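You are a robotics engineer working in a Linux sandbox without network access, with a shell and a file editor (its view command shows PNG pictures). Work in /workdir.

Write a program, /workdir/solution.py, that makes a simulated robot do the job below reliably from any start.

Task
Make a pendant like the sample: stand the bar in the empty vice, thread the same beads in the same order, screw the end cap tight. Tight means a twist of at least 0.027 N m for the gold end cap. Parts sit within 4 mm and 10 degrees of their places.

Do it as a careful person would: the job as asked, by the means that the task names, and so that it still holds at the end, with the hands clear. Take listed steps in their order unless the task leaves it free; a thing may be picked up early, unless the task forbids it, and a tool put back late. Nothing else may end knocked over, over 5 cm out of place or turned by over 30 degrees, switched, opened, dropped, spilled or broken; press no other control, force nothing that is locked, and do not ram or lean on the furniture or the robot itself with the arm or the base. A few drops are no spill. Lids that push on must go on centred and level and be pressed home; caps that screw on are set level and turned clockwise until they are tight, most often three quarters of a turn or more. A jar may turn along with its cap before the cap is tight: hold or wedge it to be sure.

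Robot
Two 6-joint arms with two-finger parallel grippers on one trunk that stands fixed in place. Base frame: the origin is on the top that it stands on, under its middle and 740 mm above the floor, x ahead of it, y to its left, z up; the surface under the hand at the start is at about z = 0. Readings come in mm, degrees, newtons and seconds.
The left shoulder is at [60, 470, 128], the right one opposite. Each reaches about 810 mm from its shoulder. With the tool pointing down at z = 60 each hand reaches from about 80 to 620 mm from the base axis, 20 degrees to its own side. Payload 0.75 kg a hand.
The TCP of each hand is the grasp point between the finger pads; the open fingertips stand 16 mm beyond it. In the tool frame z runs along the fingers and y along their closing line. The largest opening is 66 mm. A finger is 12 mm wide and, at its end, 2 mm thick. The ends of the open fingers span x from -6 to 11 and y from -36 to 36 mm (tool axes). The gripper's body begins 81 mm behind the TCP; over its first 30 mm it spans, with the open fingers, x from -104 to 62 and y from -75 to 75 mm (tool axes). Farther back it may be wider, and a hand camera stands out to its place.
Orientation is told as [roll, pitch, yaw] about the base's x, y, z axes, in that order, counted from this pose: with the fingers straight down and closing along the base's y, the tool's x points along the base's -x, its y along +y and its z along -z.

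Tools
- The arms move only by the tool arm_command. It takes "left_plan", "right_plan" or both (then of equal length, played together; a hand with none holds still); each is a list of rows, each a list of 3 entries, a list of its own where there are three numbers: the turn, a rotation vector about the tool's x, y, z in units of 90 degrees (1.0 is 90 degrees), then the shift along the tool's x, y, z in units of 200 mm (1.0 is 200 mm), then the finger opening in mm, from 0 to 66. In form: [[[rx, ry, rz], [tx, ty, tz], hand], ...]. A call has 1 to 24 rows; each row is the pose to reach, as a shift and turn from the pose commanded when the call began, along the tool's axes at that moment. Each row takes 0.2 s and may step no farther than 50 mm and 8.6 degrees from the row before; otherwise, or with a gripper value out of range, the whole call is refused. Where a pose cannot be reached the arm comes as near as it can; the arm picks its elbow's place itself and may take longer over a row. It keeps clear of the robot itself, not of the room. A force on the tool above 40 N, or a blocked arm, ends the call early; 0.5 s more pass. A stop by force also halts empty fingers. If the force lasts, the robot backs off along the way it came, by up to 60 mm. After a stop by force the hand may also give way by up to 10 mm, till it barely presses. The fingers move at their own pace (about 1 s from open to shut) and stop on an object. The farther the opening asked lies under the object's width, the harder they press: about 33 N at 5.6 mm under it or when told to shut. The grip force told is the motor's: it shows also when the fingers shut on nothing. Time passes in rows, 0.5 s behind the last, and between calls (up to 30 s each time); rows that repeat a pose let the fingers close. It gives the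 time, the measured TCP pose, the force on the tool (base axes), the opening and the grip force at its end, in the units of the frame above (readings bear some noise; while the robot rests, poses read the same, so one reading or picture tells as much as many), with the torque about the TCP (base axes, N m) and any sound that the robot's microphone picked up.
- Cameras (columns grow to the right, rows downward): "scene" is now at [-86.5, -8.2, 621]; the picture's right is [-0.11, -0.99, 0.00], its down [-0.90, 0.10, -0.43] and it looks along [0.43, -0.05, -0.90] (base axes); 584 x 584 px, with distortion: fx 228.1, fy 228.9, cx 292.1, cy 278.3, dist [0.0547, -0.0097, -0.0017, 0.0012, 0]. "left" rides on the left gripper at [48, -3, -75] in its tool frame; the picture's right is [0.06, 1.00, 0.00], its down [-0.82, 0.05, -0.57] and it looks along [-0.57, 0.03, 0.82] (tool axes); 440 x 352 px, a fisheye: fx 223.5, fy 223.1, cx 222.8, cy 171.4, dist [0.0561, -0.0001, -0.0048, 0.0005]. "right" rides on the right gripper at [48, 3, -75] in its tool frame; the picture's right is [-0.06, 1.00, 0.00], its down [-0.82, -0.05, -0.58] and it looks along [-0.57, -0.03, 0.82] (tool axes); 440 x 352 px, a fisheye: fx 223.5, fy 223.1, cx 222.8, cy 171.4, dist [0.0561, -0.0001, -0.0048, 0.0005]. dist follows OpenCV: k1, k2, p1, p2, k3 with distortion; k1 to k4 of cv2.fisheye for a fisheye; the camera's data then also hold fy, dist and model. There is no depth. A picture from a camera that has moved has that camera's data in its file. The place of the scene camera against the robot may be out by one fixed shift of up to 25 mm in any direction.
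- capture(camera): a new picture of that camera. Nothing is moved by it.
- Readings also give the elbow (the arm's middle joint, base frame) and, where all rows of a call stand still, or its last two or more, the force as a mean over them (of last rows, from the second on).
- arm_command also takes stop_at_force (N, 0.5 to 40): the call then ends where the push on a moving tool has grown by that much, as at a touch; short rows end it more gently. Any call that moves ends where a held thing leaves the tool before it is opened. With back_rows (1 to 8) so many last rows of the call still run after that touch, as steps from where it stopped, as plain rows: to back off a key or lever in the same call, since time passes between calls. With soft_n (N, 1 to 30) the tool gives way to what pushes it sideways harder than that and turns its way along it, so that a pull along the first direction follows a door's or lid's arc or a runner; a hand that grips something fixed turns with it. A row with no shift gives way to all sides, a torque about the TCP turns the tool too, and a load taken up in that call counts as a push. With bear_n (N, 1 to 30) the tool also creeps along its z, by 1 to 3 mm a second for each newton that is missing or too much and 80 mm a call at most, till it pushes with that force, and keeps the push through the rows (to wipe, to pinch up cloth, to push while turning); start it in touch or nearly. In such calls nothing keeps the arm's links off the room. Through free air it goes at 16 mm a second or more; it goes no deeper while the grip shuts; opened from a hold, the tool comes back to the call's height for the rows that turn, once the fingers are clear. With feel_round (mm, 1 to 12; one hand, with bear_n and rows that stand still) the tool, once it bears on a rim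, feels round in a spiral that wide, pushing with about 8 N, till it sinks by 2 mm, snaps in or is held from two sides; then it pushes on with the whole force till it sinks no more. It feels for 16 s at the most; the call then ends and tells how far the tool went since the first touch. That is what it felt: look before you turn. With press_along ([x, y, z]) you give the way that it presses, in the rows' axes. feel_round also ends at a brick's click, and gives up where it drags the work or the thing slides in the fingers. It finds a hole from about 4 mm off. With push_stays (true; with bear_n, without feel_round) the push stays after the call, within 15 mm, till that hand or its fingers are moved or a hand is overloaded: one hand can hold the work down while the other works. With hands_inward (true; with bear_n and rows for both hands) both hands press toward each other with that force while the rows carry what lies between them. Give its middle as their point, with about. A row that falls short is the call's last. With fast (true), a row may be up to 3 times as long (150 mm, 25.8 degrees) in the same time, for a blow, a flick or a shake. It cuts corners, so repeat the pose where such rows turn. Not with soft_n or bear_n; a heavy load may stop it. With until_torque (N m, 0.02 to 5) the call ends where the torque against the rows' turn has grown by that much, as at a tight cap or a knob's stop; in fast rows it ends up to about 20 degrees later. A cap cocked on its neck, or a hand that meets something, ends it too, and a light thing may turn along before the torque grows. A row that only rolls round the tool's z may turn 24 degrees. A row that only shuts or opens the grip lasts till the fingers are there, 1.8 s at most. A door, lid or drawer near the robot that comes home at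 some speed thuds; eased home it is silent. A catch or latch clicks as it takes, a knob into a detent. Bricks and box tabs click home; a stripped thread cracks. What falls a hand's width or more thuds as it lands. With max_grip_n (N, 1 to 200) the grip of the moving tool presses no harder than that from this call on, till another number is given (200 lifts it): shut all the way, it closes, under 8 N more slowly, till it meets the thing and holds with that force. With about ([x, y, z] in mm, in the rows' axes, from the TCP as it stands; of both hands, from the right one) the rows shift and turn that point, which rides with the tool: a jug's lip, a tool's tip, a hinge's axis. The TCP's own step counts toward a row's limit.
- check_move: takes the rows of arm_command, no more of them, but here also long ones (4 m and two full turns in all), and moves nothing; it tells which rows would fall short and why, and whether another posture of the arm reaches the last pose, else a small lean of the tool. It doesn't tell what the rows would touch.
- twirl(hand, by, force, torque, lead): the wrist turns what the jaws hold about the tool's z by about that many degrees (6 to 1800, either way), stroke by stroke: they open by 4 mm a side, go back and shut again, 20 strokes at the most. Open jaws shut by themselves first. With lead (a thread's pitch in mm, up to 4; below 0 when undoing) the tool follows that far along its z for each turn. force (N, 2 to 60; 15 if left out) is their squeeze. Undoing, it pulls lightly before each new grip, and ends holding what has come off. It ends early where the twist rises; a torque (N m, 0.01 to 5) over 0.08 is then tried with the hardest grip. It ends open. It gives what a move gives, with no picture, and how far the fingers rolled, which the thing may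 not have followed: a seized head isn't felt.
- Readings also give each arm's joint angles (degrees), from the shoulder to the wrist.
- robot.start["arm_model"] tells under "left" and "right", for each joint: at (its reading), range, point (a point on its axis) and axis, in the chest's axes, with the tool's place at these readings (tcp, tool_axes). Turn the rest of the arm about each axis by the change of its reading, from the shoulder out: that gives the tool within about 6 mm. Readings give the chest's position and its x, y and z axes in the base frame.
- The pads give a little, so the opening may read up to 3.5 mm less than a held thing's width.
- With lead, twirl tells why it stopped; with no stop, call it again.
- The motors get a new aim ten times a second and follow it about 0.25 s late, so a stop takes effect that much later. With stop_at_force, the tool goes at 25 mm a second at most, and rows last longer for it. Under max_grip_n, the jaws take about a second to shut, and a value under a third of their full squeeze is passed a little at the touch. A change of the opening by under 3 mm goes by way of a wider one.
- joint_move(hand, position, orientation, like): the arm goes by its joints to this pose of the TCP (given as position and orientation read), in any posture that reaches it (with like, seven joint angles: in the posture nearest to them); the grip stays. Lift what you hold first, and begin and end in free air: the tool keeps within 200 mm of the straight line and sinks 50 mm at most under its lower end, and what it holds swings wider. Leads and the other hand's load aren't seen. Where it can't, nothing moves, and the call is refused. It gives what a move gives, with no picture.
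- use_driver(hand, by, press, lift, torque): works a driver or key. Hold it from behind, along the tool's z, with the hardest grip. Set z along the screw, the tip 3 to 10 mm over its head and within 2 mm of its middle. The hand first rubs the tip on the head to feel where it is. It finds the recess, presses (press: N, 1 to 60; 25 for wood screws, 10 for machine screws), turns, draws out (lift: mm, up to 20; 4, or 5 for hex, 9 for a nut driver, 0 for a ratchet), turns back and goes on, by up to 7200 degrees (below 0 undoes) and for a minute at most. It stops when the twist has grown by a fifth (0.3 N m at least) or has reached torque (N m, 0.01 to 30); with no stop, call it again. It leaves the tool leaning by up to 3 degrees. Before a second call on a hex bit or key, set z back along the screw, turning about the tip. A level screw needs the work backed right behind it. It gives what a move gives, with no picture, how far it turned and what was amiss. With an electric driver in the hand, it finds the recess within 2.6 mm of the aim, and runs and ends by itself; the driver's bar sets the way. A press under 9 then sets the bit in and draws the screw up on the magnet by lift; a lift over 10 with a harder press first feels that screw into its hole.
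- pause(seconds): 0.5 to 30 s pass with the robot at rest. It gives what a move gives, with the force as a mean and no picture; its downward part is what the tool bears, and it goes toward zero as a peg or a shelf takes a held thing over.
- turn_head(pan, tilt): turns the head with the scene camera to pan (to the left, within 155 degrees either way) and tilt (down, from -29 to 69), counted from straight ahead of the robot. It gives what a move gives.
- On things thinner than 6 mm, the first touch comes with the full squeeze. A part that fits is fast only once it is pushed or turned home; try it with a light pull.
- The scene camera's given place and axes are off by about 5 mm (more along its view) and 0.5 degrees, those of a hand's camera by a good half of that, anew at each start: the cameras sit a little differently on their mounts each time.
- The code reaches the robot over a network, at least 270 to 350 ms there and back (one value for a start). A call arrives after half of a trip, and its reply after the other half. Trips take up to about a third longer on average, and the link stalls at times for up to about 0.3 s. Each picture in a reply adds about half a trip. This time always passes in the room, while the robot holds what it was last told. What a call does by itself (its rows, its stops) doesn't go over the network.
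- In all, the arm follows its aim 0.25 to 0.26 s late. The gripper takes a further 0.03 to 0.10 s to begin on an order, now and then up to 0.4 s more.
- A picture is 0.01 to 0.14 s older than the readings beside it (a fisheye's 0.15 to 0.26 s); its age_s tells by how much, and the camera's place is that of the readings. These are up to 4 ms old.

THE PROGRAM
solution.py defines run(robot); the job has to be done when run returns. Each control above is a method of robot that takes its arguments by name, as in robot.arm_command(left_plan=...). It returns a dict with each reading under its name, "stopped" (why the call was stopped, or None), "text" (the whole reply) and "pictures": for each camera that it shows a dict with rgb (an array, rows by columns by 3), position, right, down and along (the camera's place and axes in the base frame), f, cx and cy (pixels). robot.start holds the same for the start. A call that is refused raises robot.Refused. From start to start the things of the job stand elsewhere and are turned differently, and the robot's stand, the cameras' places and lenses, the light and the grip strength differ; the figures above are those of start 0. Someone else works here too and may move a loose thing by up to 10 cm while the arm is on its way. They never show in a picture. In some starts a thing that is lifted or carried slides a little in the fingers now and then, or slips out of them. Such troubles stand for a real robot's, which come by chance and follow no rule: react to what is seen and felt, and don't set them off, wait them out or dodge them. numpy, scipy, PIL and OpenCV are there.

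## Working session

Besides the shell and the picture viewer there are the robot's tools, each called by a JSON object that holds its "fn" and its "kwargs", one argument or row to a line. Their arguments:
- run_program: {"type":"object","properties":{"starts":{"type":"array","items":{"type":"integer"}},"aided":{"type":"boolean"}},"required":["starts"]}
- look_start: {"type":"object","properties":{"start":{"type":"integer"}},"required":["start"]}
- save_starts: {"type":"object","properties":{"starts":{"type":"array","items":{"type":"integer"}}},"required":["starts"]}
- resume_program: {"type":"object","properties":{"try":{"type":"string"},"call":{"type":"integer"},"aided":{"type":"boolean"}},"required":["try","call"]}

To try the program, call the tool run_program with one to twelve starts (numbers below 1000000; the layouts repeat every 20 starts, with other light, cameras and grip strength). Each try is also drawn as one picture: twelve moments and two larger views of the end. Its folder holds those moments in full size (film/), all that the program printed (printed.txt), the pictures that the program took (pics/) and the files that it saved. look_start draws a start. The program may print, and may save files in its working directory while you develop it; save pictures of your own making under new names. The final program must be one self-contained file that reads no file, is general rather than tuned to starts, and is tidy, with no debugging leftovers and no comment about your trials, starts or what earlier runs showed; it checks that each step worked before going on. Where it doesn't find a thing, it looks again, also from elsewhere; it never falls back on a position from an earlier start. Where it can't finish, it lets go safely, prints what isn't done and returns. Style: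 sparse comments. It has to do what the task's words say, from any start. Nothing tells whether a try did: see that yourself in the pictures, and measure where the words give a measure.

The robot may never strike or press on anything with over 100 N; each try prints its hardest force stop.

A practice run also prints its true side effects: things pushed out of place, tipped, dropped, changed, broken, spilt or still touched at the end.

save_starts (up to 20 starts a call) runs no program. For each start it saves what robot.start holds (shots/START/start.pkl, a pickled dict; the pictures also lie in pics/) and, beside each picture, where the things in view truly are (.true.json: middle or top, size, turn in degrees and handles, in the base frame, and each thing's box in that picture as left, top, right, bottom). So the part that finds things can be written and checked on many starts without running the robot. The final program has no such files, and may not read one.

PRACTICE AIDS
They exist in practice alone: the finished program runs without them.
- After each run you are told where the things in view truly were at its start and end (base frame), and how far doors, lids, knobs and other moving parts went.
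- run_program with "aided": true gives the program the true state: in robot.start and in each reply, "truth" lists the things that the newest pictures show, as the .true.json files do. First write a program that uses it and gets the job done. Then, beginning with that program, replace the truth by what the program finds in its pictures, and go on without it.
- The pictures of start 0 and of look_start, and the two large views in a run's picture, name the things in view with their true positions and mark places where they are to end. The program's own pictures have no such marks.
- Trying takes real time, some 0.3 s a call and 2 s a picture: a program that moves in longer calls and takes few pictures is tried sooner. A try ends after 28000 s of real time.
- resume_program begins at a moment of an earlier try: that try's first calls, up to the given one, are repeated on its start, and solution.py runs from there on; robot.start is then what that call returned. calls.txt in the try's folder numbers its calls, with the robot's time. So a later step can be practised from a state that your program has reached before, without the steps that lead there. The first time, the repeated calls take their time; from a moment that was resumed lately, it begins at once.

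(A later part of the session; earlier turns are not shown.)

```bash
cd /workdir; sed -n 325,582p src/g_job.py
```

```text
        points = obstacles(site, "vice", "bar")[::3]
        room, headroom = (norm(places[:, None, :2] - p[:, :2]).min(1) for p in (points, points[points[:, 2] > 130]))
        free = (site.board.beyond(places) > VICE_RADIUS + 5) & (room > VICE_RADIUS + 2) & (shift < 43)
        cost = shift + 1.5 * np.maximum(VICE_RADIUS + 20 - room, 0) + 4 * np.maximum(110 - headroom, 0)
        return cheapest(zip(cost[free], places[free]), "stand the vice flat")

    def level_vice(self):
        """Lift a vice that is propped on the board's edge off it, so that it stands flat."""
        site, grip = self.site, TIPS + [3.5, 0, 0]
        arms = [arm for arm in self.arms if not (self.load and self.load.arm is arm)]
        for _ in range(4):
            arm = min(arms, key=lambda arm: norm(arm.shoulder - site.vice[:3]))
            self.see_vice(arm)
            if not site.vice_tilted():
                return
            axes, points, options = vice_axes(site.vice), obstacles(site, "vice", "bar"), []
            end = at_height(self.flat_place(site.vice[:3] - axes @ UP * VICE_TOP), VICE_TOP - 9)
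            clear = 25 + BAR * site.bar_in_vice
            for turn, lean in product((0, 90, 180, 270), (0, 15, -15, 30, -30)):
                opening = VICE_BLOCK[1 if turn % 180 == 0 else 0] + 18
                poses = [pose_with(grip, site.vice[:3] + axes @ UP * height, axes @ tool_axes(turn, lean)) for height in (clear, -9)]
                poses.append(pose_with(grip, end, tool_axes(site.vice[3] + turn, lean)))
                options.append((awkwardness(arm, poses, opening, points, 15.0) + abs(lean), (*poses, opening)))
            above, grasp, flat, opening = cheapest(options, "take hold of the vice")
            self.go(arm, above, opening)
            arm.move(*grasp, step=6)
            arm.grip(0, max_grip_n=FULL_GRIP)
            arm.move(*raised(grasp, 4), step=2)
            arm.move(at_height(flat[0], grasp[0][2] + 4), flat[1], step=3)
            arm.move(*flat, step=2)
            arm.grip(opening)
            site.vice = np.r_[at_height(arm.point(grip), VICE_TOP), site.vice[3], 0, 0]
            arm.move(*raised(arm.pose, clear), step=8)
        raise Trouble("the vice does not stand flat")

    # the bar

    def plan_bar(self):
        """The arm and the tool's axes with which to take the bar, so that it can also be set in the vice."""
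        site, options = self.site, []
        points = obstacles(site, "bar", "holder", "vice")
        for arm in self.arms:
            for lean in (0, 10, 20, 28, 35):
                for turn in (90, 270):
                    R = tool_axes(site.holder[3] + turn, lean)
                    poses = [self.bar_grasp(site.holder, R, height) for height in (0, 20)]
                    cost = awkwardness(arm, poses, BAR_OPENING, points)
                    if cost < np.inf:
                        cost += Bar(arm, site, poses[0]).choose_way(points)
                    options.append((cost + (lean - 10) ** 2 / 4, (arm, R)))
        return cheapest(options, "bring the bar to the vice")

    @staticmethod
    def bar_grasp(slot, R, height=0.0):
        return pose_with(PINCH, slot[:3] + UP * (PIN - SEAT + height), R)

    def take_bar(self):
        site = self.site
        for _ in range(3):
            arm, R = self.plan_bar()
            self.go(arm, self.bar_grasp(site.holder, R, 80), BAR_OPENING)
            self.refit_holder(arm.look())
            arm.move(*self.bar_grasp(site.holder, R, 25), step=8, hold=2)
            self.refit_holder(arm.look())
            grasp = self.bar_grasp(site.holder, R)
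            arm.move(*grasp, step=5)
            arm.steer(at_height(grasp[0] + R @ TIPS, arm.point(TIPS)[2]), TIPS, 1.0)
            arm.grip(0, max_grip_n=FULL_GRIP)
            bar = Bar(arm, site, arm.pose)
            if bar.held():
                self.load = bar
                arm.move(*raised(arm.pose, 24), step=3, hold=2)
                return bar
            arm.grip(BAR_OPENING)
            arm.move(*raised(grasp, 80), step=8)
            site.place_holder(self.look_about(arm, site.holder[:3]))
        raise Trouble("the bar is not in its holder")

    def refit_holder(self, view):
        holder, share = fit_edges([view], holder_edges, self.site.holder, np.array([5, 5, 0.3, 3]), (4, 2, 1.2), blueness)
        if share > 0.5:
            self.site.holder = holder

    def sight_slot(self, bar):
        """Bring the vice and the held bar up to date from just before the slot. False if the vice is gone."""
        views = []
        for across in (-25, -13):
            self.go(bar.arm, bar.hooked(HOOK, across, -14), beside=["vice"])
            views.append(bar.arm.look())
        bar.check()
        bar.see(views)
        return self.refit_vice(views, (4, 2, 1.2))

    def set_bar(self, bar):
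        """Feel for the slot with a corner of the tab, and let go once the bar is down in it."""
        site, arm, tries = self.site, bar.arm, list(ACROSS)
        found = felt = False
        for _ in range(len(ACROSS)):
            if not found:
                self.see_vice(arm, hanging=25)
                bar.check()
                cheapest([(bar.choose_way(obstacles(site, "bar", "vice")), None)], "set the bar in the vice")
                self.go(arm, bar.hooked(HOOK, -25, -20), hanging=25, hold=0)
            found = self.sight_slot(bar)
            if not found:
                felt = False
                continue
            depth = bar.peck(tries.pop(0), 3.0) if felt else bar.peck(-7.5, 8.0)
            if not felt or depth < 1.8:
                bar.settle()
                felt = True
            elif abs(bar.reached()[1]) < 4.5 and bar.push_home():
                self.release(BAR_OPENING)
                site.bar_in_vice = True
                arm.move(*raised(arm.pose, 80), step=8)
                return
            else:
                felt = False
            bar.lift()
        raise Trouble("the bar does not go into the vice")

    def plan_stations(self):
        """For each arm that can work at the rod, what that costs and the tool's axes for it."""
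        points = obstacles(self.site, "bar", "vice")
        tip = self.rod_foot() + UP * BAR
        places = list(ROD_SIGHTS) + [TIPS + 14 * UP, TIPS - 62 * UP]
        best = {arm: min((awkwardness(arm, [pose_with(local, tip, tool_axes(yaw)) for local in places],
                                      PART_OPENING, points, 20.0), yaw) for yaw in YAWS) for arm in self.arms}
        least = cheapest([(cost, cost) for cost, _ in best.values()], "work at the vice")
        self.stations = {arm: (cost - least, tool_axes(yaw)) for arm, (cost, yaw) in best.items() if cost < least + 50}

    def visit_vice(self, arm):
        """Look at the vice before working at it: it may have been moved."""
        was = self.site.vice
        self.see_vice(arm, yaws=[yaw_of(self.stations[arm][1])])
        if norm(self.site.vice[:3] - was[:3]) > 12:
            self.plan_stations()
        if self.site.vice_tilted() or arm not in self.stations:
            raise Mishap("the vice has been moved")

    def worker(self):
        return self.busy if self.busy in self.stations else min(self.stations, key=lambda arm: self.stations[arm][0])

    def rod_foot(self):
        return self.site.vice[:3] - UP * SEAT

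    def rod_views(self, arm):
        """Pictures from close beside the rod's tip."""
        tip, R = self.rod_foot() + UP * BAR, self.stations[arm][1]
        above = pose_with(np.array([30.0, 0, TIP_Z + 14]), tip, R)
        self.go(arm, above, beside=["bar"], hold=0)
        views = []
        for local in ROD_SIGHTS:
            arm.move(*pose_with(local, tip, R), step=9, hold=2)
            views.append(arm.look())
        arm.move(*above, step=9, hold=0)
        self.refit_vice(views, (3, 1.5, 1.2))
        return views

    def top_bead(self, views, stack):
        """The last bead of a stack as the pictures place it, and how well it fits there."""
        kind = stack[-1]
        height = stack_top(stack) - shape_of(kind)[1] / 2
        gaps = np.arange(-1, 6.0) if kind == "gold" else (0.0,)
        middle, fit = find_part(views, kind, self.rod_foot() + UP * height, 7 * height / BAR, heights=gaps)
        return Part(kind, middle), fit

    def find_tip(self, views):
        """The rod's tip, and how well the rod's outline fits there."""
        foot, free = self.rod_foot(), BAR - stack_top(self.stack)
        expected, spread = foot + UP * BAR, 4.0
        if self.stack:
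            along = self.top_bead(views, self.stack)[0].middle - foot
            expected, spread = foot + along * BAR / along[2], BAR / along[2]

        def score(tips):
            return (np.mean([rod_score(view, foot, tips, free - 3) for view in views], axis=0)
                    - 0.1 * norm((tips - expected) / [spread, spread, 1.5]) ** 2)

        return climb(score, expected, 1.7 * spread + 0.4, 0.4, np.arange(-1.5, 1.6, 0.5))

    # small parts

    def plan_grasp(self, part):
        """How to take a part: if it can be, upright with an arm that reaches the rod.

        A lying part is taken from over its top end, so that leaning the other way stands it up;
        where there is no room for that, it is laid down elsewhere first.
        """
        points, options = obstacles(self.site, part), []
        if part.middle[2] < BOARD_Z:
            points = np.r_[points, self.site.board.top_near(part.middle)]
        if part.stands():
            ways = [(abs(lean), yaw, lean) for lean in (0, 12, -12, 24, -24) for yaw in YAWS]
        else:
            yaws = heading(part.axis) + YAWS
            ways = [(3 * (33 - abs(lean)) + abs(wrap(turn, 180)), yaw, lean) for lean in (37, 31, 25, -21, -27, -33)
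                    for turn, yaw in zip(YAWS, yaws) if abs(wrap(turn, 180)) <= 30
                    and (part.kind != "gold" or part.axis @ flat_dir(yaw) * lean < 0)]
            ways += [(70 + abs(lean) + abs(wrap(turn, 90)), yaw, lean) for lean in (0, 15, -15) for turn, yaw in zip(YAWS, yaws)]
        openings = PART_OPENING, 2 * shape_of(part.kind)[0] + 7
        for arm, (cost, yaw, lean), shift, opening in product(self.arms, ways, (0, 2.5, -2.5, 5, -5), openings):
            grasp = Grasp(arm, part, yaw, lean, shift, opening)
            cost += self.stations[arm][0] if arm in self.stations and grasp.fit_to_thread() else 70 + 4 * abs(shift)
            cost += 60 * sum(map(grasp.resembles, self.tried)) + 25 * (opening < PART_OPENING)
            cost += 60 * max(0.0, 2 - grasp.bite()) ** 2
            options.append((cost + awkwardness(arm, [grasp.pose()], opening, points), grasp))
        return cheapest(options, f"take the {part.kind} part")

    def examine(self, grasp):
        """Look at a part from close by and bring its place and its axis up to date. False if it is not there."""
        part = grasp.part
        views = [self.look_at(grasp.arm, part.middle, np.array(local), PART_OPENING, [grasp.yaw], grasp.lean, [part])
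                 for local in ([40.0, 0, 55], [3.0, 0, 40])]
        levels = [level for level in (0.0, BOARD_Z) if self.site.board.beyond(part.middle) * (1 if level else -1) < 8]

        def best_place(axis):
            guesses = [at_height(part.middle, level + resting_height(part.kind, axis)) for level in levels]
            return max((find_part(views, part.kind, guess, 7, axis, loose=True) for guess in guesses), key=lambda fit: fit[1])

        axes = [UP] + [flat_dir(turn) for turn in range(0, 360 if part.kind == "gold" else 180, 10)]
        middles, fits = zip(*map(best_place, axes))
        part.evidence += np.array(fits)
        best = part.evidence.argmax()
        part.axis = axes[best]
        part.middle, fit = find_part(views[1:], part.kind, middles[best], 2.5, part.axis, loose=True)
        return fit > 0.55 and has_colour(views, part)

    def pick(self, grasp):
        arm, part, pose = grasp.arm, grasp.part, grasp.pose()
        self.go(arm, raised(pose, 16), grasp.opening, beside=[part], hold=0)
        arm.move(*pose, step=4)
        tips = pose[0] + pose[1] @ TIPS
        if arm.point(TIPS)[2] > tips[2] + 1.5:
            arm.swing(TIPS, tips[2])
        if arm.point(TIPS)[2] > tips[2] + 5:
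            return False
        arm.steer(at_height(tips, arm.point(TIPS)[2]), TIPS, 0.9)
        arm.grip(0, max_grip_n=FULL_GRIP)
        self.load = Load(arm, part.kind, part.middle, grasp.axes(), arm.pose)
        arm.move(*raised(arm.pose, 20), step=5)
        return self.load.held()

    def set_down(self, load):
        """Put a load down in a free place: a part standing, where it can be taken upright for threading."""
        site, arm = self.site, load.arm
        points, options = obstacles(site), []
        lean = np.clip(lean_of(load.axes.T), -31, 37)
        height = resting_height(load.kind, tool_axes(0, lean) @ load.axes[:, 2])
        if load.kind == "bar":
            lean, height = 45, ROD_RADIUS
        for spot in grid(180, 20) + [260, 0, 0]:
            floor = site.board.level(spot)
            spot[2] = floor + height - 0.7
            room = min(norm(points[:, :2] - spot[:2]).min(), abs(site.board.beyond(spot)) + 5, norm(spot[:2] - site.vice[:2]) - 30)
            if room > 20 and any(worker.can_reach(*pose_with(TIPS, spot, tool_axes(heading(spot - worker.shoulder))), 35)
                                 for worker in self.stations or self.arms):
                for turn in range(-135, 136, 45):
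```

```bash
cd /workdir; cat tmp/cc.py; cat src/c_see.py; cat tmp/main_hooks.py
```

```text
import sys; sys.path.insert(0,'/workdir/dev')
from off import *
ims=[]
for f in sorted(glob.glob('/workdir/runs/03[5-9]_*/log.pkl')+glob.glob('/workdir/runs/04*/log.pkl')):
    run=f.split('/')[-2]
    arms,views,conv=lab_of(run)
    D=pickle.load(open(f,'rb'))
    ks=[k for k,v in enumerate(views) if 'caught' in v.tag][::2]
    for k in ks:
        n=[n for n in D['notes'] if n['what']=='load' and n['pic']<=k][-1]; r=[n for n in D['notes'] if n['what']=='rod' and n['pic']<=k][-1]
        foot=r['vice'][:3]-UP*SEAT; out=[]
        for v in views[k:k+2]:
            cap=v.tool[0]+v.tool[1]@n['point']
            st=r['stack'][:-1]; h=stack_top(st)-5.5
            guess=foot+(cap-foot)*(h+2)/(cap-foot)[2]
            m,fit=find_part([v],'blue',guess,7)
            d=(foot+(m-foot)*(cap-foot)[2]/(m-foot)[2]-cap)@v.tool[1]
            out.append(f'{d[:2].round(1)} {fit:.1f}')
        t=[t for t in v.truth if t['name'].startswith('gold')]
        nxt=views[k+2].tag
        print(run,k,'caught' if 'screw' in nxt else '  no  ',*out,(round(t[0]['centre'][2]-r['vice'][2]),t[0]['tilt']) if t else '')


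# ---------------------------------------------------------------- seeing

BOARD_SIZE = np.array([380.0, 160.0])
BOARD_Z = 12.0
BOARD_RIM = 2.8
AREA = np.array([[-60.0, -480.0], [600.0, 480.0]])
# Radius and height of each kind of small part.
DRUM, SPACER, CAP = (7.0, 11.0), (5.5, 8.0), (6.0, 13.0)
HOLE = 2.1
# Hue and least saturation of each colour; what is paler is silver.
HUES = {"orange": (19, 0.33), "gold": (42, 0.32), "green": (117, 0.15), "teal": (182, 0.17), "blue": (232, 0.2),
        "purple": (265, 0.17), "pink": (335, 0.1)}
# Hue and saturation on a bead's side, where light from the table falls.
SIDE_HUES = {"orange": (21, 0.78), "gold": (40, 0.78), "green": (102, 0.4), "teal": (164, 0.42), "blue": (242, 0.35),
             "purple": (297, 0.33), "pink": (357, 0.27), "silver": (45, 0.05)}
FINGER_SOLIDS = [[(8.6, 0, 16), (8.6, 2, 16), (-1.1, 0, 16), (-1.1, 2, 16), (18.4, 27, -35), (18.4, 5, -35),
                  (-20, 27, -35), (-20, 5, -35)],
                 [(18.4, 27, -35), (18.4, 5, -35), (-20, 27, -35), (-20, 5, -35), (32, 28, -58), (32, 5, -58),
                  (-31, 28, -62), (-31, 6, -62)]]


def shape_of(kind):
    return {"silver": SPACER, "gold": CAP}.get(kind, DRUM)


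def resting_height(kind, axis):
    """How high a part's middle is over what it rests on."""
    radius, height = shape_of(kind)
    return height / 2 * abs(axis[2]) + radius * norm(axis[:2])


def to_lab(rgb):
    return cv2.cvtColor(np.ascontiguousarray(rgb, np.float32) / 255, cv2.COLOR_RGB2LAB)


def free_pixels(view):
    """The part of a picture that neither the fingers nor the lens's rim cover."""
    if not hasattr(view, "free"):
        h, w = view.rgb.shape[:2]
        view.free = np.ones((h, w), np.uint8)
        if view.fisheye:
            p, R = view.tool
            t = np.linspace(0, 1, 7)[:, None, None, None]
            for side in (-1, 1):
                for solid in FINGER_SOLIDS:
                    corners = (np.array(solid, float) + [0, view.width / 2, 0]) * [1, side, 1]
                    dense = (corners[:, None] * t + corners[None] * (1 - t)).reshape(-1, 3)
                    hull = cv2.convexHull(view.project(p + dense @ R.T).round().astype(np.int32))
                    cv2.fillConvexPoly(view.free, hull, 0)
            v, u = np.indices((h, w))
            view.free[(np.hypot(u - view.middle[0], v - view.middle[1]) > 245) | (v > h - 40)] = 0
        view.free = view.free.astype(np.float32)
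    return view.free


class Plan:
    """A picture redrawn from straight above, on a level plane."""

    def __init__(self, view, z, low=AREA[0], high=AREA[1], cell=1.0):
        self.low, self.cell, self.z = np.array(low, float), cell, z
        x, y = np.meshgrid(np.arange(low[0], high[0], cell), np.arange(low[1], high[1], cell), indexing="ij")
        self.points = np.stack([x, y, np.full_like(x, z)], -1).astype(np.float32)
        uv = view.project(self.points).astype(np.float32)
        self.rgb = cv2.remap(view.rgb, uv, None, cv2.INTER_LINEAR, borderMode=cv2.BORDER_REPLICATE)
        ray = unit(self.points - view.pos.astype(np.float32))
        self.slant = np.degrees(np.arccos(np.clip(-ray[..., 2], -1, 1)))
        self.valid = (cv2.remap(free_pixels(view), uv, None, cv2.INTER_LINEAR) > 0.99) & (ray @ view.R[:, 2] > 0.2)

    def place(self, row, col):
        return np.r_[self.low + self.cell * np.array([row, col]), self.z]


def peaks(score, least, spacing):
    top = ndimage.maximum_filter(score, spacing)
    rows, cols = np.nonzero((score == top) & (score > least))
    order = np.argsort(-score[rows, cols])
    return list(zip(rows[order], cols[order]))


def colour_name(rgb):
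    hue, saturation, _ = cv2.cvtColor(np.float32(rgb / (np.max(rgb) + 1e-6))[None, None], cv2.COLOR_RGB2HSV)[0, 0]
    name = min(HUES, key=lambda n: abs(wrap(HUES[n][0] - hue)))
    return name if saturation > HUES[name][1] else "silver"


def side_colours(rgb):
    """For each of some colours, the number of the nearest entry in SIDE_HUES."""
    hue, saturation, _ = cv2.cvtColor(np.float32(rgb / 255)[None], cv2.COLOR_RGB2HSV)[0].T
    known = np.array([s * np.exp(1j * np.radians(h)) for h, s in SIDE_HUES.values()])
    return np.abs((saturation * np.exp(1j * np.radians(hue)))[:, None] - known).argmin(1)


def small_things(view, around=None, span=150.0):
    """Bead-sized spots that differ from all that lies around them: (pixel, colour, contrast)."""
    middle = view.pos[:2] if around is None else np.asarray(around)[:2]
    span = 1.2 * view.pos[2] if around is None else span
    low, high = np.maximum(middle - span, AREA[0]), np.minimum(middle + span, AREA[1])
    if (high - low).min() < 40:
        return []
    plan = Plan(view, BOARD_Z, low, high)
    lab = to_lab(plan.rgb)
    light = lab[..., 0]
    detail = np.sqrt(cv2.GaussianBlur((light - cv2.GaussianBlur(light, (0, 0), 2.5)) ** 2, (0, 0), 2.5))
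    feature = np.dstack([cv2.GaussianBlur(lab, (0, 0), 2.5) * np.float32([0.7, 1, 1]), 4 * detail])
    h, w = light.shape
    padded = cv2.copyMakeBorder(feature, 20, 20, 20, 20, cv2.BORDER_REPLICATE)
    score = np.full((h, w), np.inf, np.float32)
    for angle in np.radians(np.arange(0, 360, 15)):
        i, j = 20 + int(round(15 * np.cos(angle))), 20 + int(round(15 * np.sin(angle)))
        score = np.minimum(score, ((padded[i:i + h, j:j + w] - feature) ** 2).sum(2))
    clear = cv2.erode(plan.valid.astype(np.uint8), np.ones((19, 19), np.uint8)) > 0
    score = cv2.GaussianBlur(np.sqrt(score), (0, 0), 2) * (clear & (plan.slant < 52))
    found = []
    for row, col in peaks(score, 6.0, 17):
        if not clear[max(row - 1, 0):row + 2, max(col - 1, 0):col + 2].all():
            continue
        patch = plan.rgb[max(row - 4, 0):row + 5, max(col - 4, 0):col + 5].reshape(-1, 3)
        found.append((view.project(plan.place(row, col)), np.median(patch, axis=0), float(score[row, col])))
    return found


def circle(axis):
    """Unit vectors all round an axis."""
    a, t = unit(np.cross(axis, [0.6, 0.7, 0.4])), np.radians(np.arange(0, 360, 10))[:, None]
    return a * np.cos(t) + np.cross(axis, a) * np.sin(t)


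def silhouette(view, points, count):
    """Evenly spaced pixels and outward normals on the outline of a convex body."""
    hull = cv2.convexHull(np.float32(view.project(points)))[:, 0]
    hull = np.r_[hull, hull[:1]]
    way = np.r_[0, np.cumsum(norm(np.diff(hull, axis=0)))]
    uv = np.stack([np.interp(np.arange(count) / count * way[-1], way, side) for side in hull.T], -1)
    along = unit(np.roll(uv, -1, axis=0) - np.roll(uv, 1, axis=0))
    return uv, np.c_[along[:, 1], -along[:, 0]]


def part_outline(view, middle, kind, axis=UP):
    radius, height = shape_of(kind)
    rings = {"silver": [(0, 0.88), (0.1, 0.95), (0.9, 0.95), (1, 0.88)],
             "gold": [(0, 0.97), (0.6, 1), (0.8, 0.87), (0.93, 0.55), (1, 0.1)]}.get(
        kind, [(0, 0.84), (0.2, 0.95), (0.5, 1), (0.8, 0.95), (1, 0.84)])
    return silhouette(view, np.concatenate([middle + axis * (h - 0.5) * height + circle(axis) * r * radius for h, r in rings]), 40)


def centre_part(view, guess, kind):
    """Pixel of a standing part's middle, from its silhouette, and how well the silhouette fits."""
    uv, normal = part_outline(view, guess, kind)
    middle = view.project(guess)
    image = cv2.GaussianBlur(to_lab(view.rgb), (0, 0), 0.6) * np.float32([0.6, 1, 1])
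    reach = 2.0 + 2.0 * view.px_per_mm(guess)

    def outline(x):
        moved = middle + (uv - middle) * (1 + x[2] / 100) + x[:2]
        return moved, normal, view.inside(moved, 2) & (sample(free_pixels(view), moved + 2 * normal) > 0.5)

    x, share = fit_outline(image, outline, [0, 0, 0], (reach, 0.6 * reach, 2.0), np.array([8, 8, 1.5]), faint=1.5)
    return middle + x[:2], share * outline(x)[2].mean()


def slopes(view, uv):
    """Products of the picture's gradients (xx, xy, yy) at some pixels; zero on the fingers."""
    if not hasattr(view, "slopes"):
        lab = cv2.GaussianBlur(to_lab(view.rgb), (0, 0), 0.5)
        gx, gy = cv2.Scharr(lab, -1, 1, 0) / 64, cv2.Scharr(lab, -1, 0, 1) / 64
        hidden = cv2.erode(free_pixels(view), np.ones((3, 3)), borderValue=0)[..., None]
        view.slopes = np.dstack([(gx * gx).sum(2), (gx * gy).sum(2), (gy * gy).sum(2)]) * hidden
    return np.moveaxis(sample(view.slopes, uv), -1, 0)


def edge_score(view, uv, normal):
    """How clearly the picture has an edge across each normal, whatever its sign."""
    xx, xy, yy = slopes(view, uv)
    across = np.maximum(xx * normal[..., 0] ** 2 + 2 * xy * normal[..., 0] * normal[..., 1] + yy * normal[..., 1] ** 2, 0)
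    return np.log((1 + across) / (1 + 2 * np.maximum(xx + yy - across, 0) + 0.02 * across))


def rim_score(view, uv, outward):
    """How much busier the picture is on an outline than just outside it; this suits glittering metal."""
    on, outside = (np.sqrt(slopes(view, at)[::2].sum(0)) for at in (uv, uv + 2.2 * outward))
    return np.log((1 + on) / (1 + outside))


def grid(reach, step, heights=(0.0,)):
    x, y = (np.arange(-round(r / s), round(r / s) + 1) * s for r, s in np.broadcast(reach * np.ones(2), step))
    return np.stack(np.meshgrid(x, y, heights, indexing="ij"), -1).reshape(-1, 3)


def climb(score, start, reach, step, heights=(0.0,)):
    """The point near `start` at which score(points) is highest, and that score."""
    for points in (grid(reach, step, heights), grid(step, step / 4)):
        scores = score(start + points)
        start = start + points[scores.argmax()]
    return start, float(scores.max())


def has_colour(views, part):
    """Whether most of a part's visible face has the colour of its kind. Silver also mirrors the table."""
    names = []
    for view in views:
        uv, _ = part_outline(view, part.middle, part.kind, part.axis)
        uv = uv.mean(0) + (uv - uv.mean(0)) * np.array([0.3, 0.5, 0.7])[:, None, None]
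        seen = sample(free_pixels(view), uv) > 0.9
        names += map(colour_name, sample(view.rgb.astype(np.float32), uv)[seen] / view.arm.white)
    return names.count(part.kind) > (0.38 if part.kind == "silver" else 0.55) * len(names)


def part_score(view, kind, middles, axis=UP, loose=False):
    """How well the silhouette of a part fits at each of some places close together; of a loose bead, the hole too."""
    middle = middles.mean(0)
    scale = (norm(middle - view.pos) / norm(middles - view.pos))[:, None, None]

    def placed(uv):
        return view.project(middles)[:, None] + (uv - view.project(middle)) * scale

    uv, normal = part_outline(view, middle, kind, axis)
    score = edge_score(view, placed(uv), normal).mean(1)
    facing = unit(view.pos - middle) @ axis
    if loose and kind != "gold" and abs(facing) > 0.3:
        uv, normal = silhouette(view, middle + np.sign(facing) * axis * shape_of(kind)[1] / 2 + HOLE * circle(axis), 16)
        score += 0.4 * np.maximum(edge_score(view, placed(uv), normal).mean(1), 0)
    return score


def find_part(views, kind, guess, reach, axis=UP, heights=(0.0,), loose=False):
    """The middle of a part near the guess, and how well it fits there."""
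    return climb(lambda middles: np.mean([part_score(view, kind, middles, axis, loose) for view in views], 0),
                 guess, reach, 0.5, heights)


def find_cap(view, guess):
    """The cap on top of the beads, whose rims look like its own: all within its outline must be yellow."""
    yellow = np.clip(to_lab(view.rgb)[..., 2] / 30, -1, 1)
    inner = np.concatenate([4 * circle(UP)[::3] + UP * height for height in (-5, 0)])

    def score(middles):
        return part_score(view, "gold", middles) + 2 * (sample(yellow, view.project(middles[:, None] + inner)).mean(1) - 1)

    return climb(score, guess, 7, 0.5)
import builtins
_out = open("out.txt", "w")
def print(*a): builtins.print(*a, file=_out, flush=True); (str(a[0]).startswith(("FAILED", "Trying", "Done")) and builtins.print(*a))
def tr(name): return " ".join(t[t.index("["):] for t in true(name))
@after(Job, "__init__")
def _(j, r, *a): STATE["job"] = j
@after(Job, "plan_bar")
def _(j, r): print("bar plan", r[0].side, round(wrap(yaw_of(r[1]) - j.site.holder[3])), "lean", round(np.degrees(np.arccos(-r[1][2, 2]))))
@after(Job, "see_vice")
def _(j, r, *a, **k):
    if "level" in where() or "set_bar" in where(): print("vice", len(LOG), j.site.vice, tr("bead vice"))
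@after(Job, "examine")
def _(j, r, g):
    part = g.part; print("examine", len(LOG), g.arm.side[0], (round(g.yaw), g.lean, g.shift, g.opening), part.kind, r, part.middle.round(1), "up" if part.stands() else round(heading(part.axis)), round(STATE["lastfp"][0], 2), tr(part.kind)); note("examine", kind=part.kind, middle=part.middle.copy(), axis=part.axis); STATE["fp"] = []
_fp = find_part
def find_part(*a, **k):
    r = _fp(*a, **k); STATE["fp"] = STATE.get("fp", []) + [r[1]] if "examine" in where() else []; STATE["lastfp"] = r[1], r[0] - a[2]
    if "read_sample" in where(): print("sample", round(r[1], 2), (r[0] - a[2]).round(1))
    return r
_sf = share_followed
def share_followed(views, patch, shift):
    r = _sf(views, patch, shift); print("  followed", r, shift); return r
@after(Arm, "roll")
def _(arm, r, by): STATE.setdefault("tw", []).append((by, arm.q[5], r)); note("roll", by=by, q=arm.q[5], t=r, w=arm.width)
@after(Job, "tighten")
def _(j, r, arm): print("  tighten", STATE["calls"], round(r, 3), "turned", round(j.turned), np.array([t for _, _, t in STATE["tw"][-49:-29]]), np.mean([t for _, _, t in STATE["tw"][-20:]]).round(3), round(j.site.vice[3], 1), tr("gold"), tr("bead vice"))
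@after(Job, "vice_heading")
def _(j, r, view): STATE.setdefault("vh", []).append(f"{j.turned:.0f}:{r:.1f}/{STATE.get('tw', [(0, 0, 0)])[-1][2]:.2f}")
@after(Job, "turn_cap")
def _(j, r, arm, high): print("   turn", r, " ".join(STATE["vh"]), tr("gold"), tr("bead vice")); STATE["vh"] = []
@after(Job, "set_down")
def _(j, r, load): print("  down", load.kind, j.site.parts[0].middle.round(), round(lean_of(load.arm.pose[1])))
@after(Job, "find_tip")
def _(j, r, *a):
    STATE["tip"] = r; note("rod", tip=r[0], vice=j.site.vice.copy(), stack=list(j.stack))
    if where() == "stand_bar": print("  rod", len(LOG), r[0] - j.site.vice[:3], round(r[1], 2), tr("pendant"))
@after(Job, "off_rod")
def _(j, r, load): print("  off_rod", len(LOG), round(r, 1), load.point.round(1))
@after(Job, "pick")
def _(j, r, g):
    if not r: print("  pick failed", STATE["calls"], (g.arm.pose[0] - g.pose()[0]).round(1))
@after(Job, "see_load")
def _(j, r, load, views): STATE["load"] = load, 0; note("load", kind=load.kind, point=load.point.copy(), axes=load.axes)
@after(Arm, "grip")
def _(arm, r, opening, **k):
    if not opening: print("  grip", where(), arm.width, arm.reply[arm.side + "_grasp_force"])
@after(Knack, "learn")
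def _(k, r, offset, went):
    j = STATE["job"]; load, fit = STATE["load"]; tip, sure = STATE["tip"]
    print("  peck", len(LOG), offset.round(1), "IN " if went else "out", round(tip[2] - load.where(-UP * shape_of(load.kind)[1] / 2)[2], 1), "rod", (tip - j.site.vice[:3]).round(1), round(sure, 1), "load", load.point.round(1), "|", " ".join(STATE["sw"][-6:])); STATE["sw"] = []
@after(Job, "cap_has_caught")
def _(j, r, load): print("  caught", r, tr("gold"))
@after(Job, "is_threaded")
def _(j, r, kind): print("  threaded", r, round(STATE["lastfp"][0], 2), STATE["lastfp"][1].round(1), tr(kind)); note("threaded", kind=kind, vice=j.site.vice.copy(), stack=list(j.stack))
@after(Job, "grip_cap")
def _(j, r, arm, roll): print("  stroke", STATE["calls"], round(roll), tr("gold"), tr("bead vice"))
@after(Job, "plan_stations")
def _(j, r): print("stations", {a.side: (round(c), round(yaw_of(R))) for a, (c, R) in j.stations.items()})
@after(Job, "seek_parts")
def _(j, r, kind): print("sought", kind, [(p.kind, int(p.strength), p.middle.round().tolist()) for p in j.site.parts])
@after(Bar, "see")
def _(bar, r, views):
    W = views[-1].tool[1] @ bar.axes; j = STATE["job"]
    print("  seen", len(LOG), bar.point, "swivel", round(np.degrees(np.arctan2(-bar.axes[0, 2], -bar.axes[2, 2]))), "twist", round(np.degrees(np.arcsin(bar.axes[1, 1]))), round(r, 1), "yaw", round(heading(W[:, 0])), tr("pendant"), j.site.vice[:4].round(1))
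    note("bar", point=bar.point.copy(), axes=bar.axes.copy())
@after(Bar, "slide")
def _(bar, r, view): print("  slide", r, tr("pendant"))
@after(Bar, "peck")
def _(bar, r, across, deep): print("  peck", STATE["calls"], across, bar.reached().round(1), " ".join(STATE["sw"][-7:])); STATE["sw"] = []
@after(Arm, "follow")
def _(arm, r, *a, **k):
    if any(f.name == "push_home" for f in traceback.extract_stack()): print("    push", STATE["job"].load.reached().round(1))
@after(Arm, "swing")
def _(arm, r, local, z):
    STATE.setdefault("sw", []).append(f'{z - STATE["job"].site.vice[2]:.1f}>{arm.point(local)[2] - STATE["job"].site.vice[2]:.1f}')
```

```bash
cd /workdir; timeout 500 python tmp/cc.py 2>&1 | tail -70; grep -n "def share_followed" -A22 src/*.py
```

```text
035_start62 104   no   [2.9 0.7] 1.3 [ 2.8 -5.2] 1.3 (82, 2)
035_start62 109 caught [-7.5  0.6] 0.9 [-1.1 -0.1] 0.9 (78, 1)
035_start71 101 caught [-1.7 -0.8] 1.1 [-1.6 -0.3] 1.1 (81, 0)
035_start74 146   no   [6.7 2.5] 0.9 [-0.1 -1.9] 1.0 (81, 1)
035_start74 151 caught [-1.6  0.4] 1.0 [-0.2  0.7] 1.0 (79, 1)
038_start72 111 caught [-0.1  0.5] 1.0 [-6.3  0.1] 1.1 (81, 2)
038_start75 104   no   [-0.3  1.3] 1.2 [-1.5 -4.3] 1.2 (85, 1)
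038_start75 109 caught [-2.5 -0.9] 1.3 [-1.5  0.2] 1.3 (79, 0)
038_start77 149 caught [-8.3  0.1] 0.8 [-9.   1.1] 0.9 (79, 2)
038_start78 118 caught [-6.9  0.7] 0.7 [ 0.1 -0.1] 0.8 (80, 1)
038_start94 120 caught [-1.2 -1.5] 1.1 [-1.  0.] 1.2 (79, 2)
038_start96 112 caught [-0.9 -0.1] 1.1 [-0.6  0.6] 1.2 (81, 1)
039_start79 127 caught [-1.6 -0.4] 0.9 [-1.8  1. ] 0.9 (80, 1)
039_start82 134 caught [-1.3 -0.8] 0.9 [-4.4 -0.1] 1.0 (79, 0)
039_start84 121 caught [-0.4 -0.4] 0.8 [0.4 0.6] 0.7 (78, 1)
039_start97 141   no   [2.4 2.6] 0.9 [ 2.5 -2.7] 1.0 (82, 1)
039_start97 146   no   [3.6 0.6] 1.2 [ 2.8 -4.7] 1.0 (82, 1)
039_start97 151 caught [-6.2 -0.4] 0.8 [-1.  0.] 0.9 (79, 1)
040_start116 111 caught [ 7.7 -0.5] 0.9 [ 7.4 -0.6] 0.9 (80, 2)
040_start136 126 caught [5.7 6.5] 0.9 [7.7 0.3] 1.4 (75, 12)
040_start136 161   no   [8.6 2.5] 0.9 [ 0.8 -2.8] 0.6 (82, 2)
040_start136 166   no   [3.6 4.8] 1.0 [ 3.3 -0.5] 0.9 (82, 0)
040_start136 171 caught [-0.5  0.1] 0.9 [-0.6  0.4] 0.9 (81, 2)
040_start156 147   no   [2. 3.] 1.0 [ 2.3 -2.4] 1.2 (84, 0)
040_start156 152 caught [ 4. -0.] 0.7 [-1.4 -0.8] 1.0 (82, 1)
040_start98 110 caught [-0.   0.6] 0.8 [-7.  1.] 0.9 (81, 1)
src/e_vice.py:169:def share_followed(views, patch, shift):
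src/e_vice.py-170-    """What share of the hand's shift between two pictures the surface at `patch` has followed."""
src/e_vice.py-171-    shares = np.linspace(-0.3, 1.5, 19)
src/e_vice.py-172-    colours = []
src/e_vice.py-173-    for view, sign in zip(views, (-0.5, 0.5)):
src/e_vice.py-174-        uv = view.project(patch + sign * shares[:, None, None] * shift)
src/e_vice.py-175-        seen = sample(free_pixels(view), uv) > 0.9
src/e_vice.py-176-        colours.append(np.where(seen[..., None], sample(to_lab(view.rgb), uv), np.nan))
src/e_vice.py-177-    return shares[np.nanmean(norm(colours[0] - colours[1]), axis=1).argmin()]
src/e_vice.py-178-
src/e_vice.py-179-
src/e_vice.py-180-def stack_colours(view, collar):
src/e_vice.py-181-    """For each colour, how much of it shows at each mm up a pendant from its collar."""
src/e_vice.py-182-    heights = np.arange(0.5, BAR - COLLAR + 12)
src/e_vice.py-183-    votes = np.zeros((len(heights), len(SIDE_HUES)))
src/e_vice.py-184-    front = unit(at_height(view.pos - collar, 0))
src/e_vice.py-185-    for turn in (-20, 0, 20):
src/e_vice.py-186-        uv = view.project(collar + heights[:, None] * UP + 6.3 * rot_z(turn) @ front)
src/e_vice.py-187-        seen = view.inside(uv, 2) & (sample(free_pixels(view), uv) > 0.9)
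src/e_vice.py-188-        votes[np.arange(len(uv)), side_colours(sample(view.rgb.astype(np.float32), uv) / view.arm.white)] += seen
src/e_vice.py-189-    return dict(zip(SIDE_HUES, votes.T))
src/e_vice.py-190-
src/e_vice.py-191-
```

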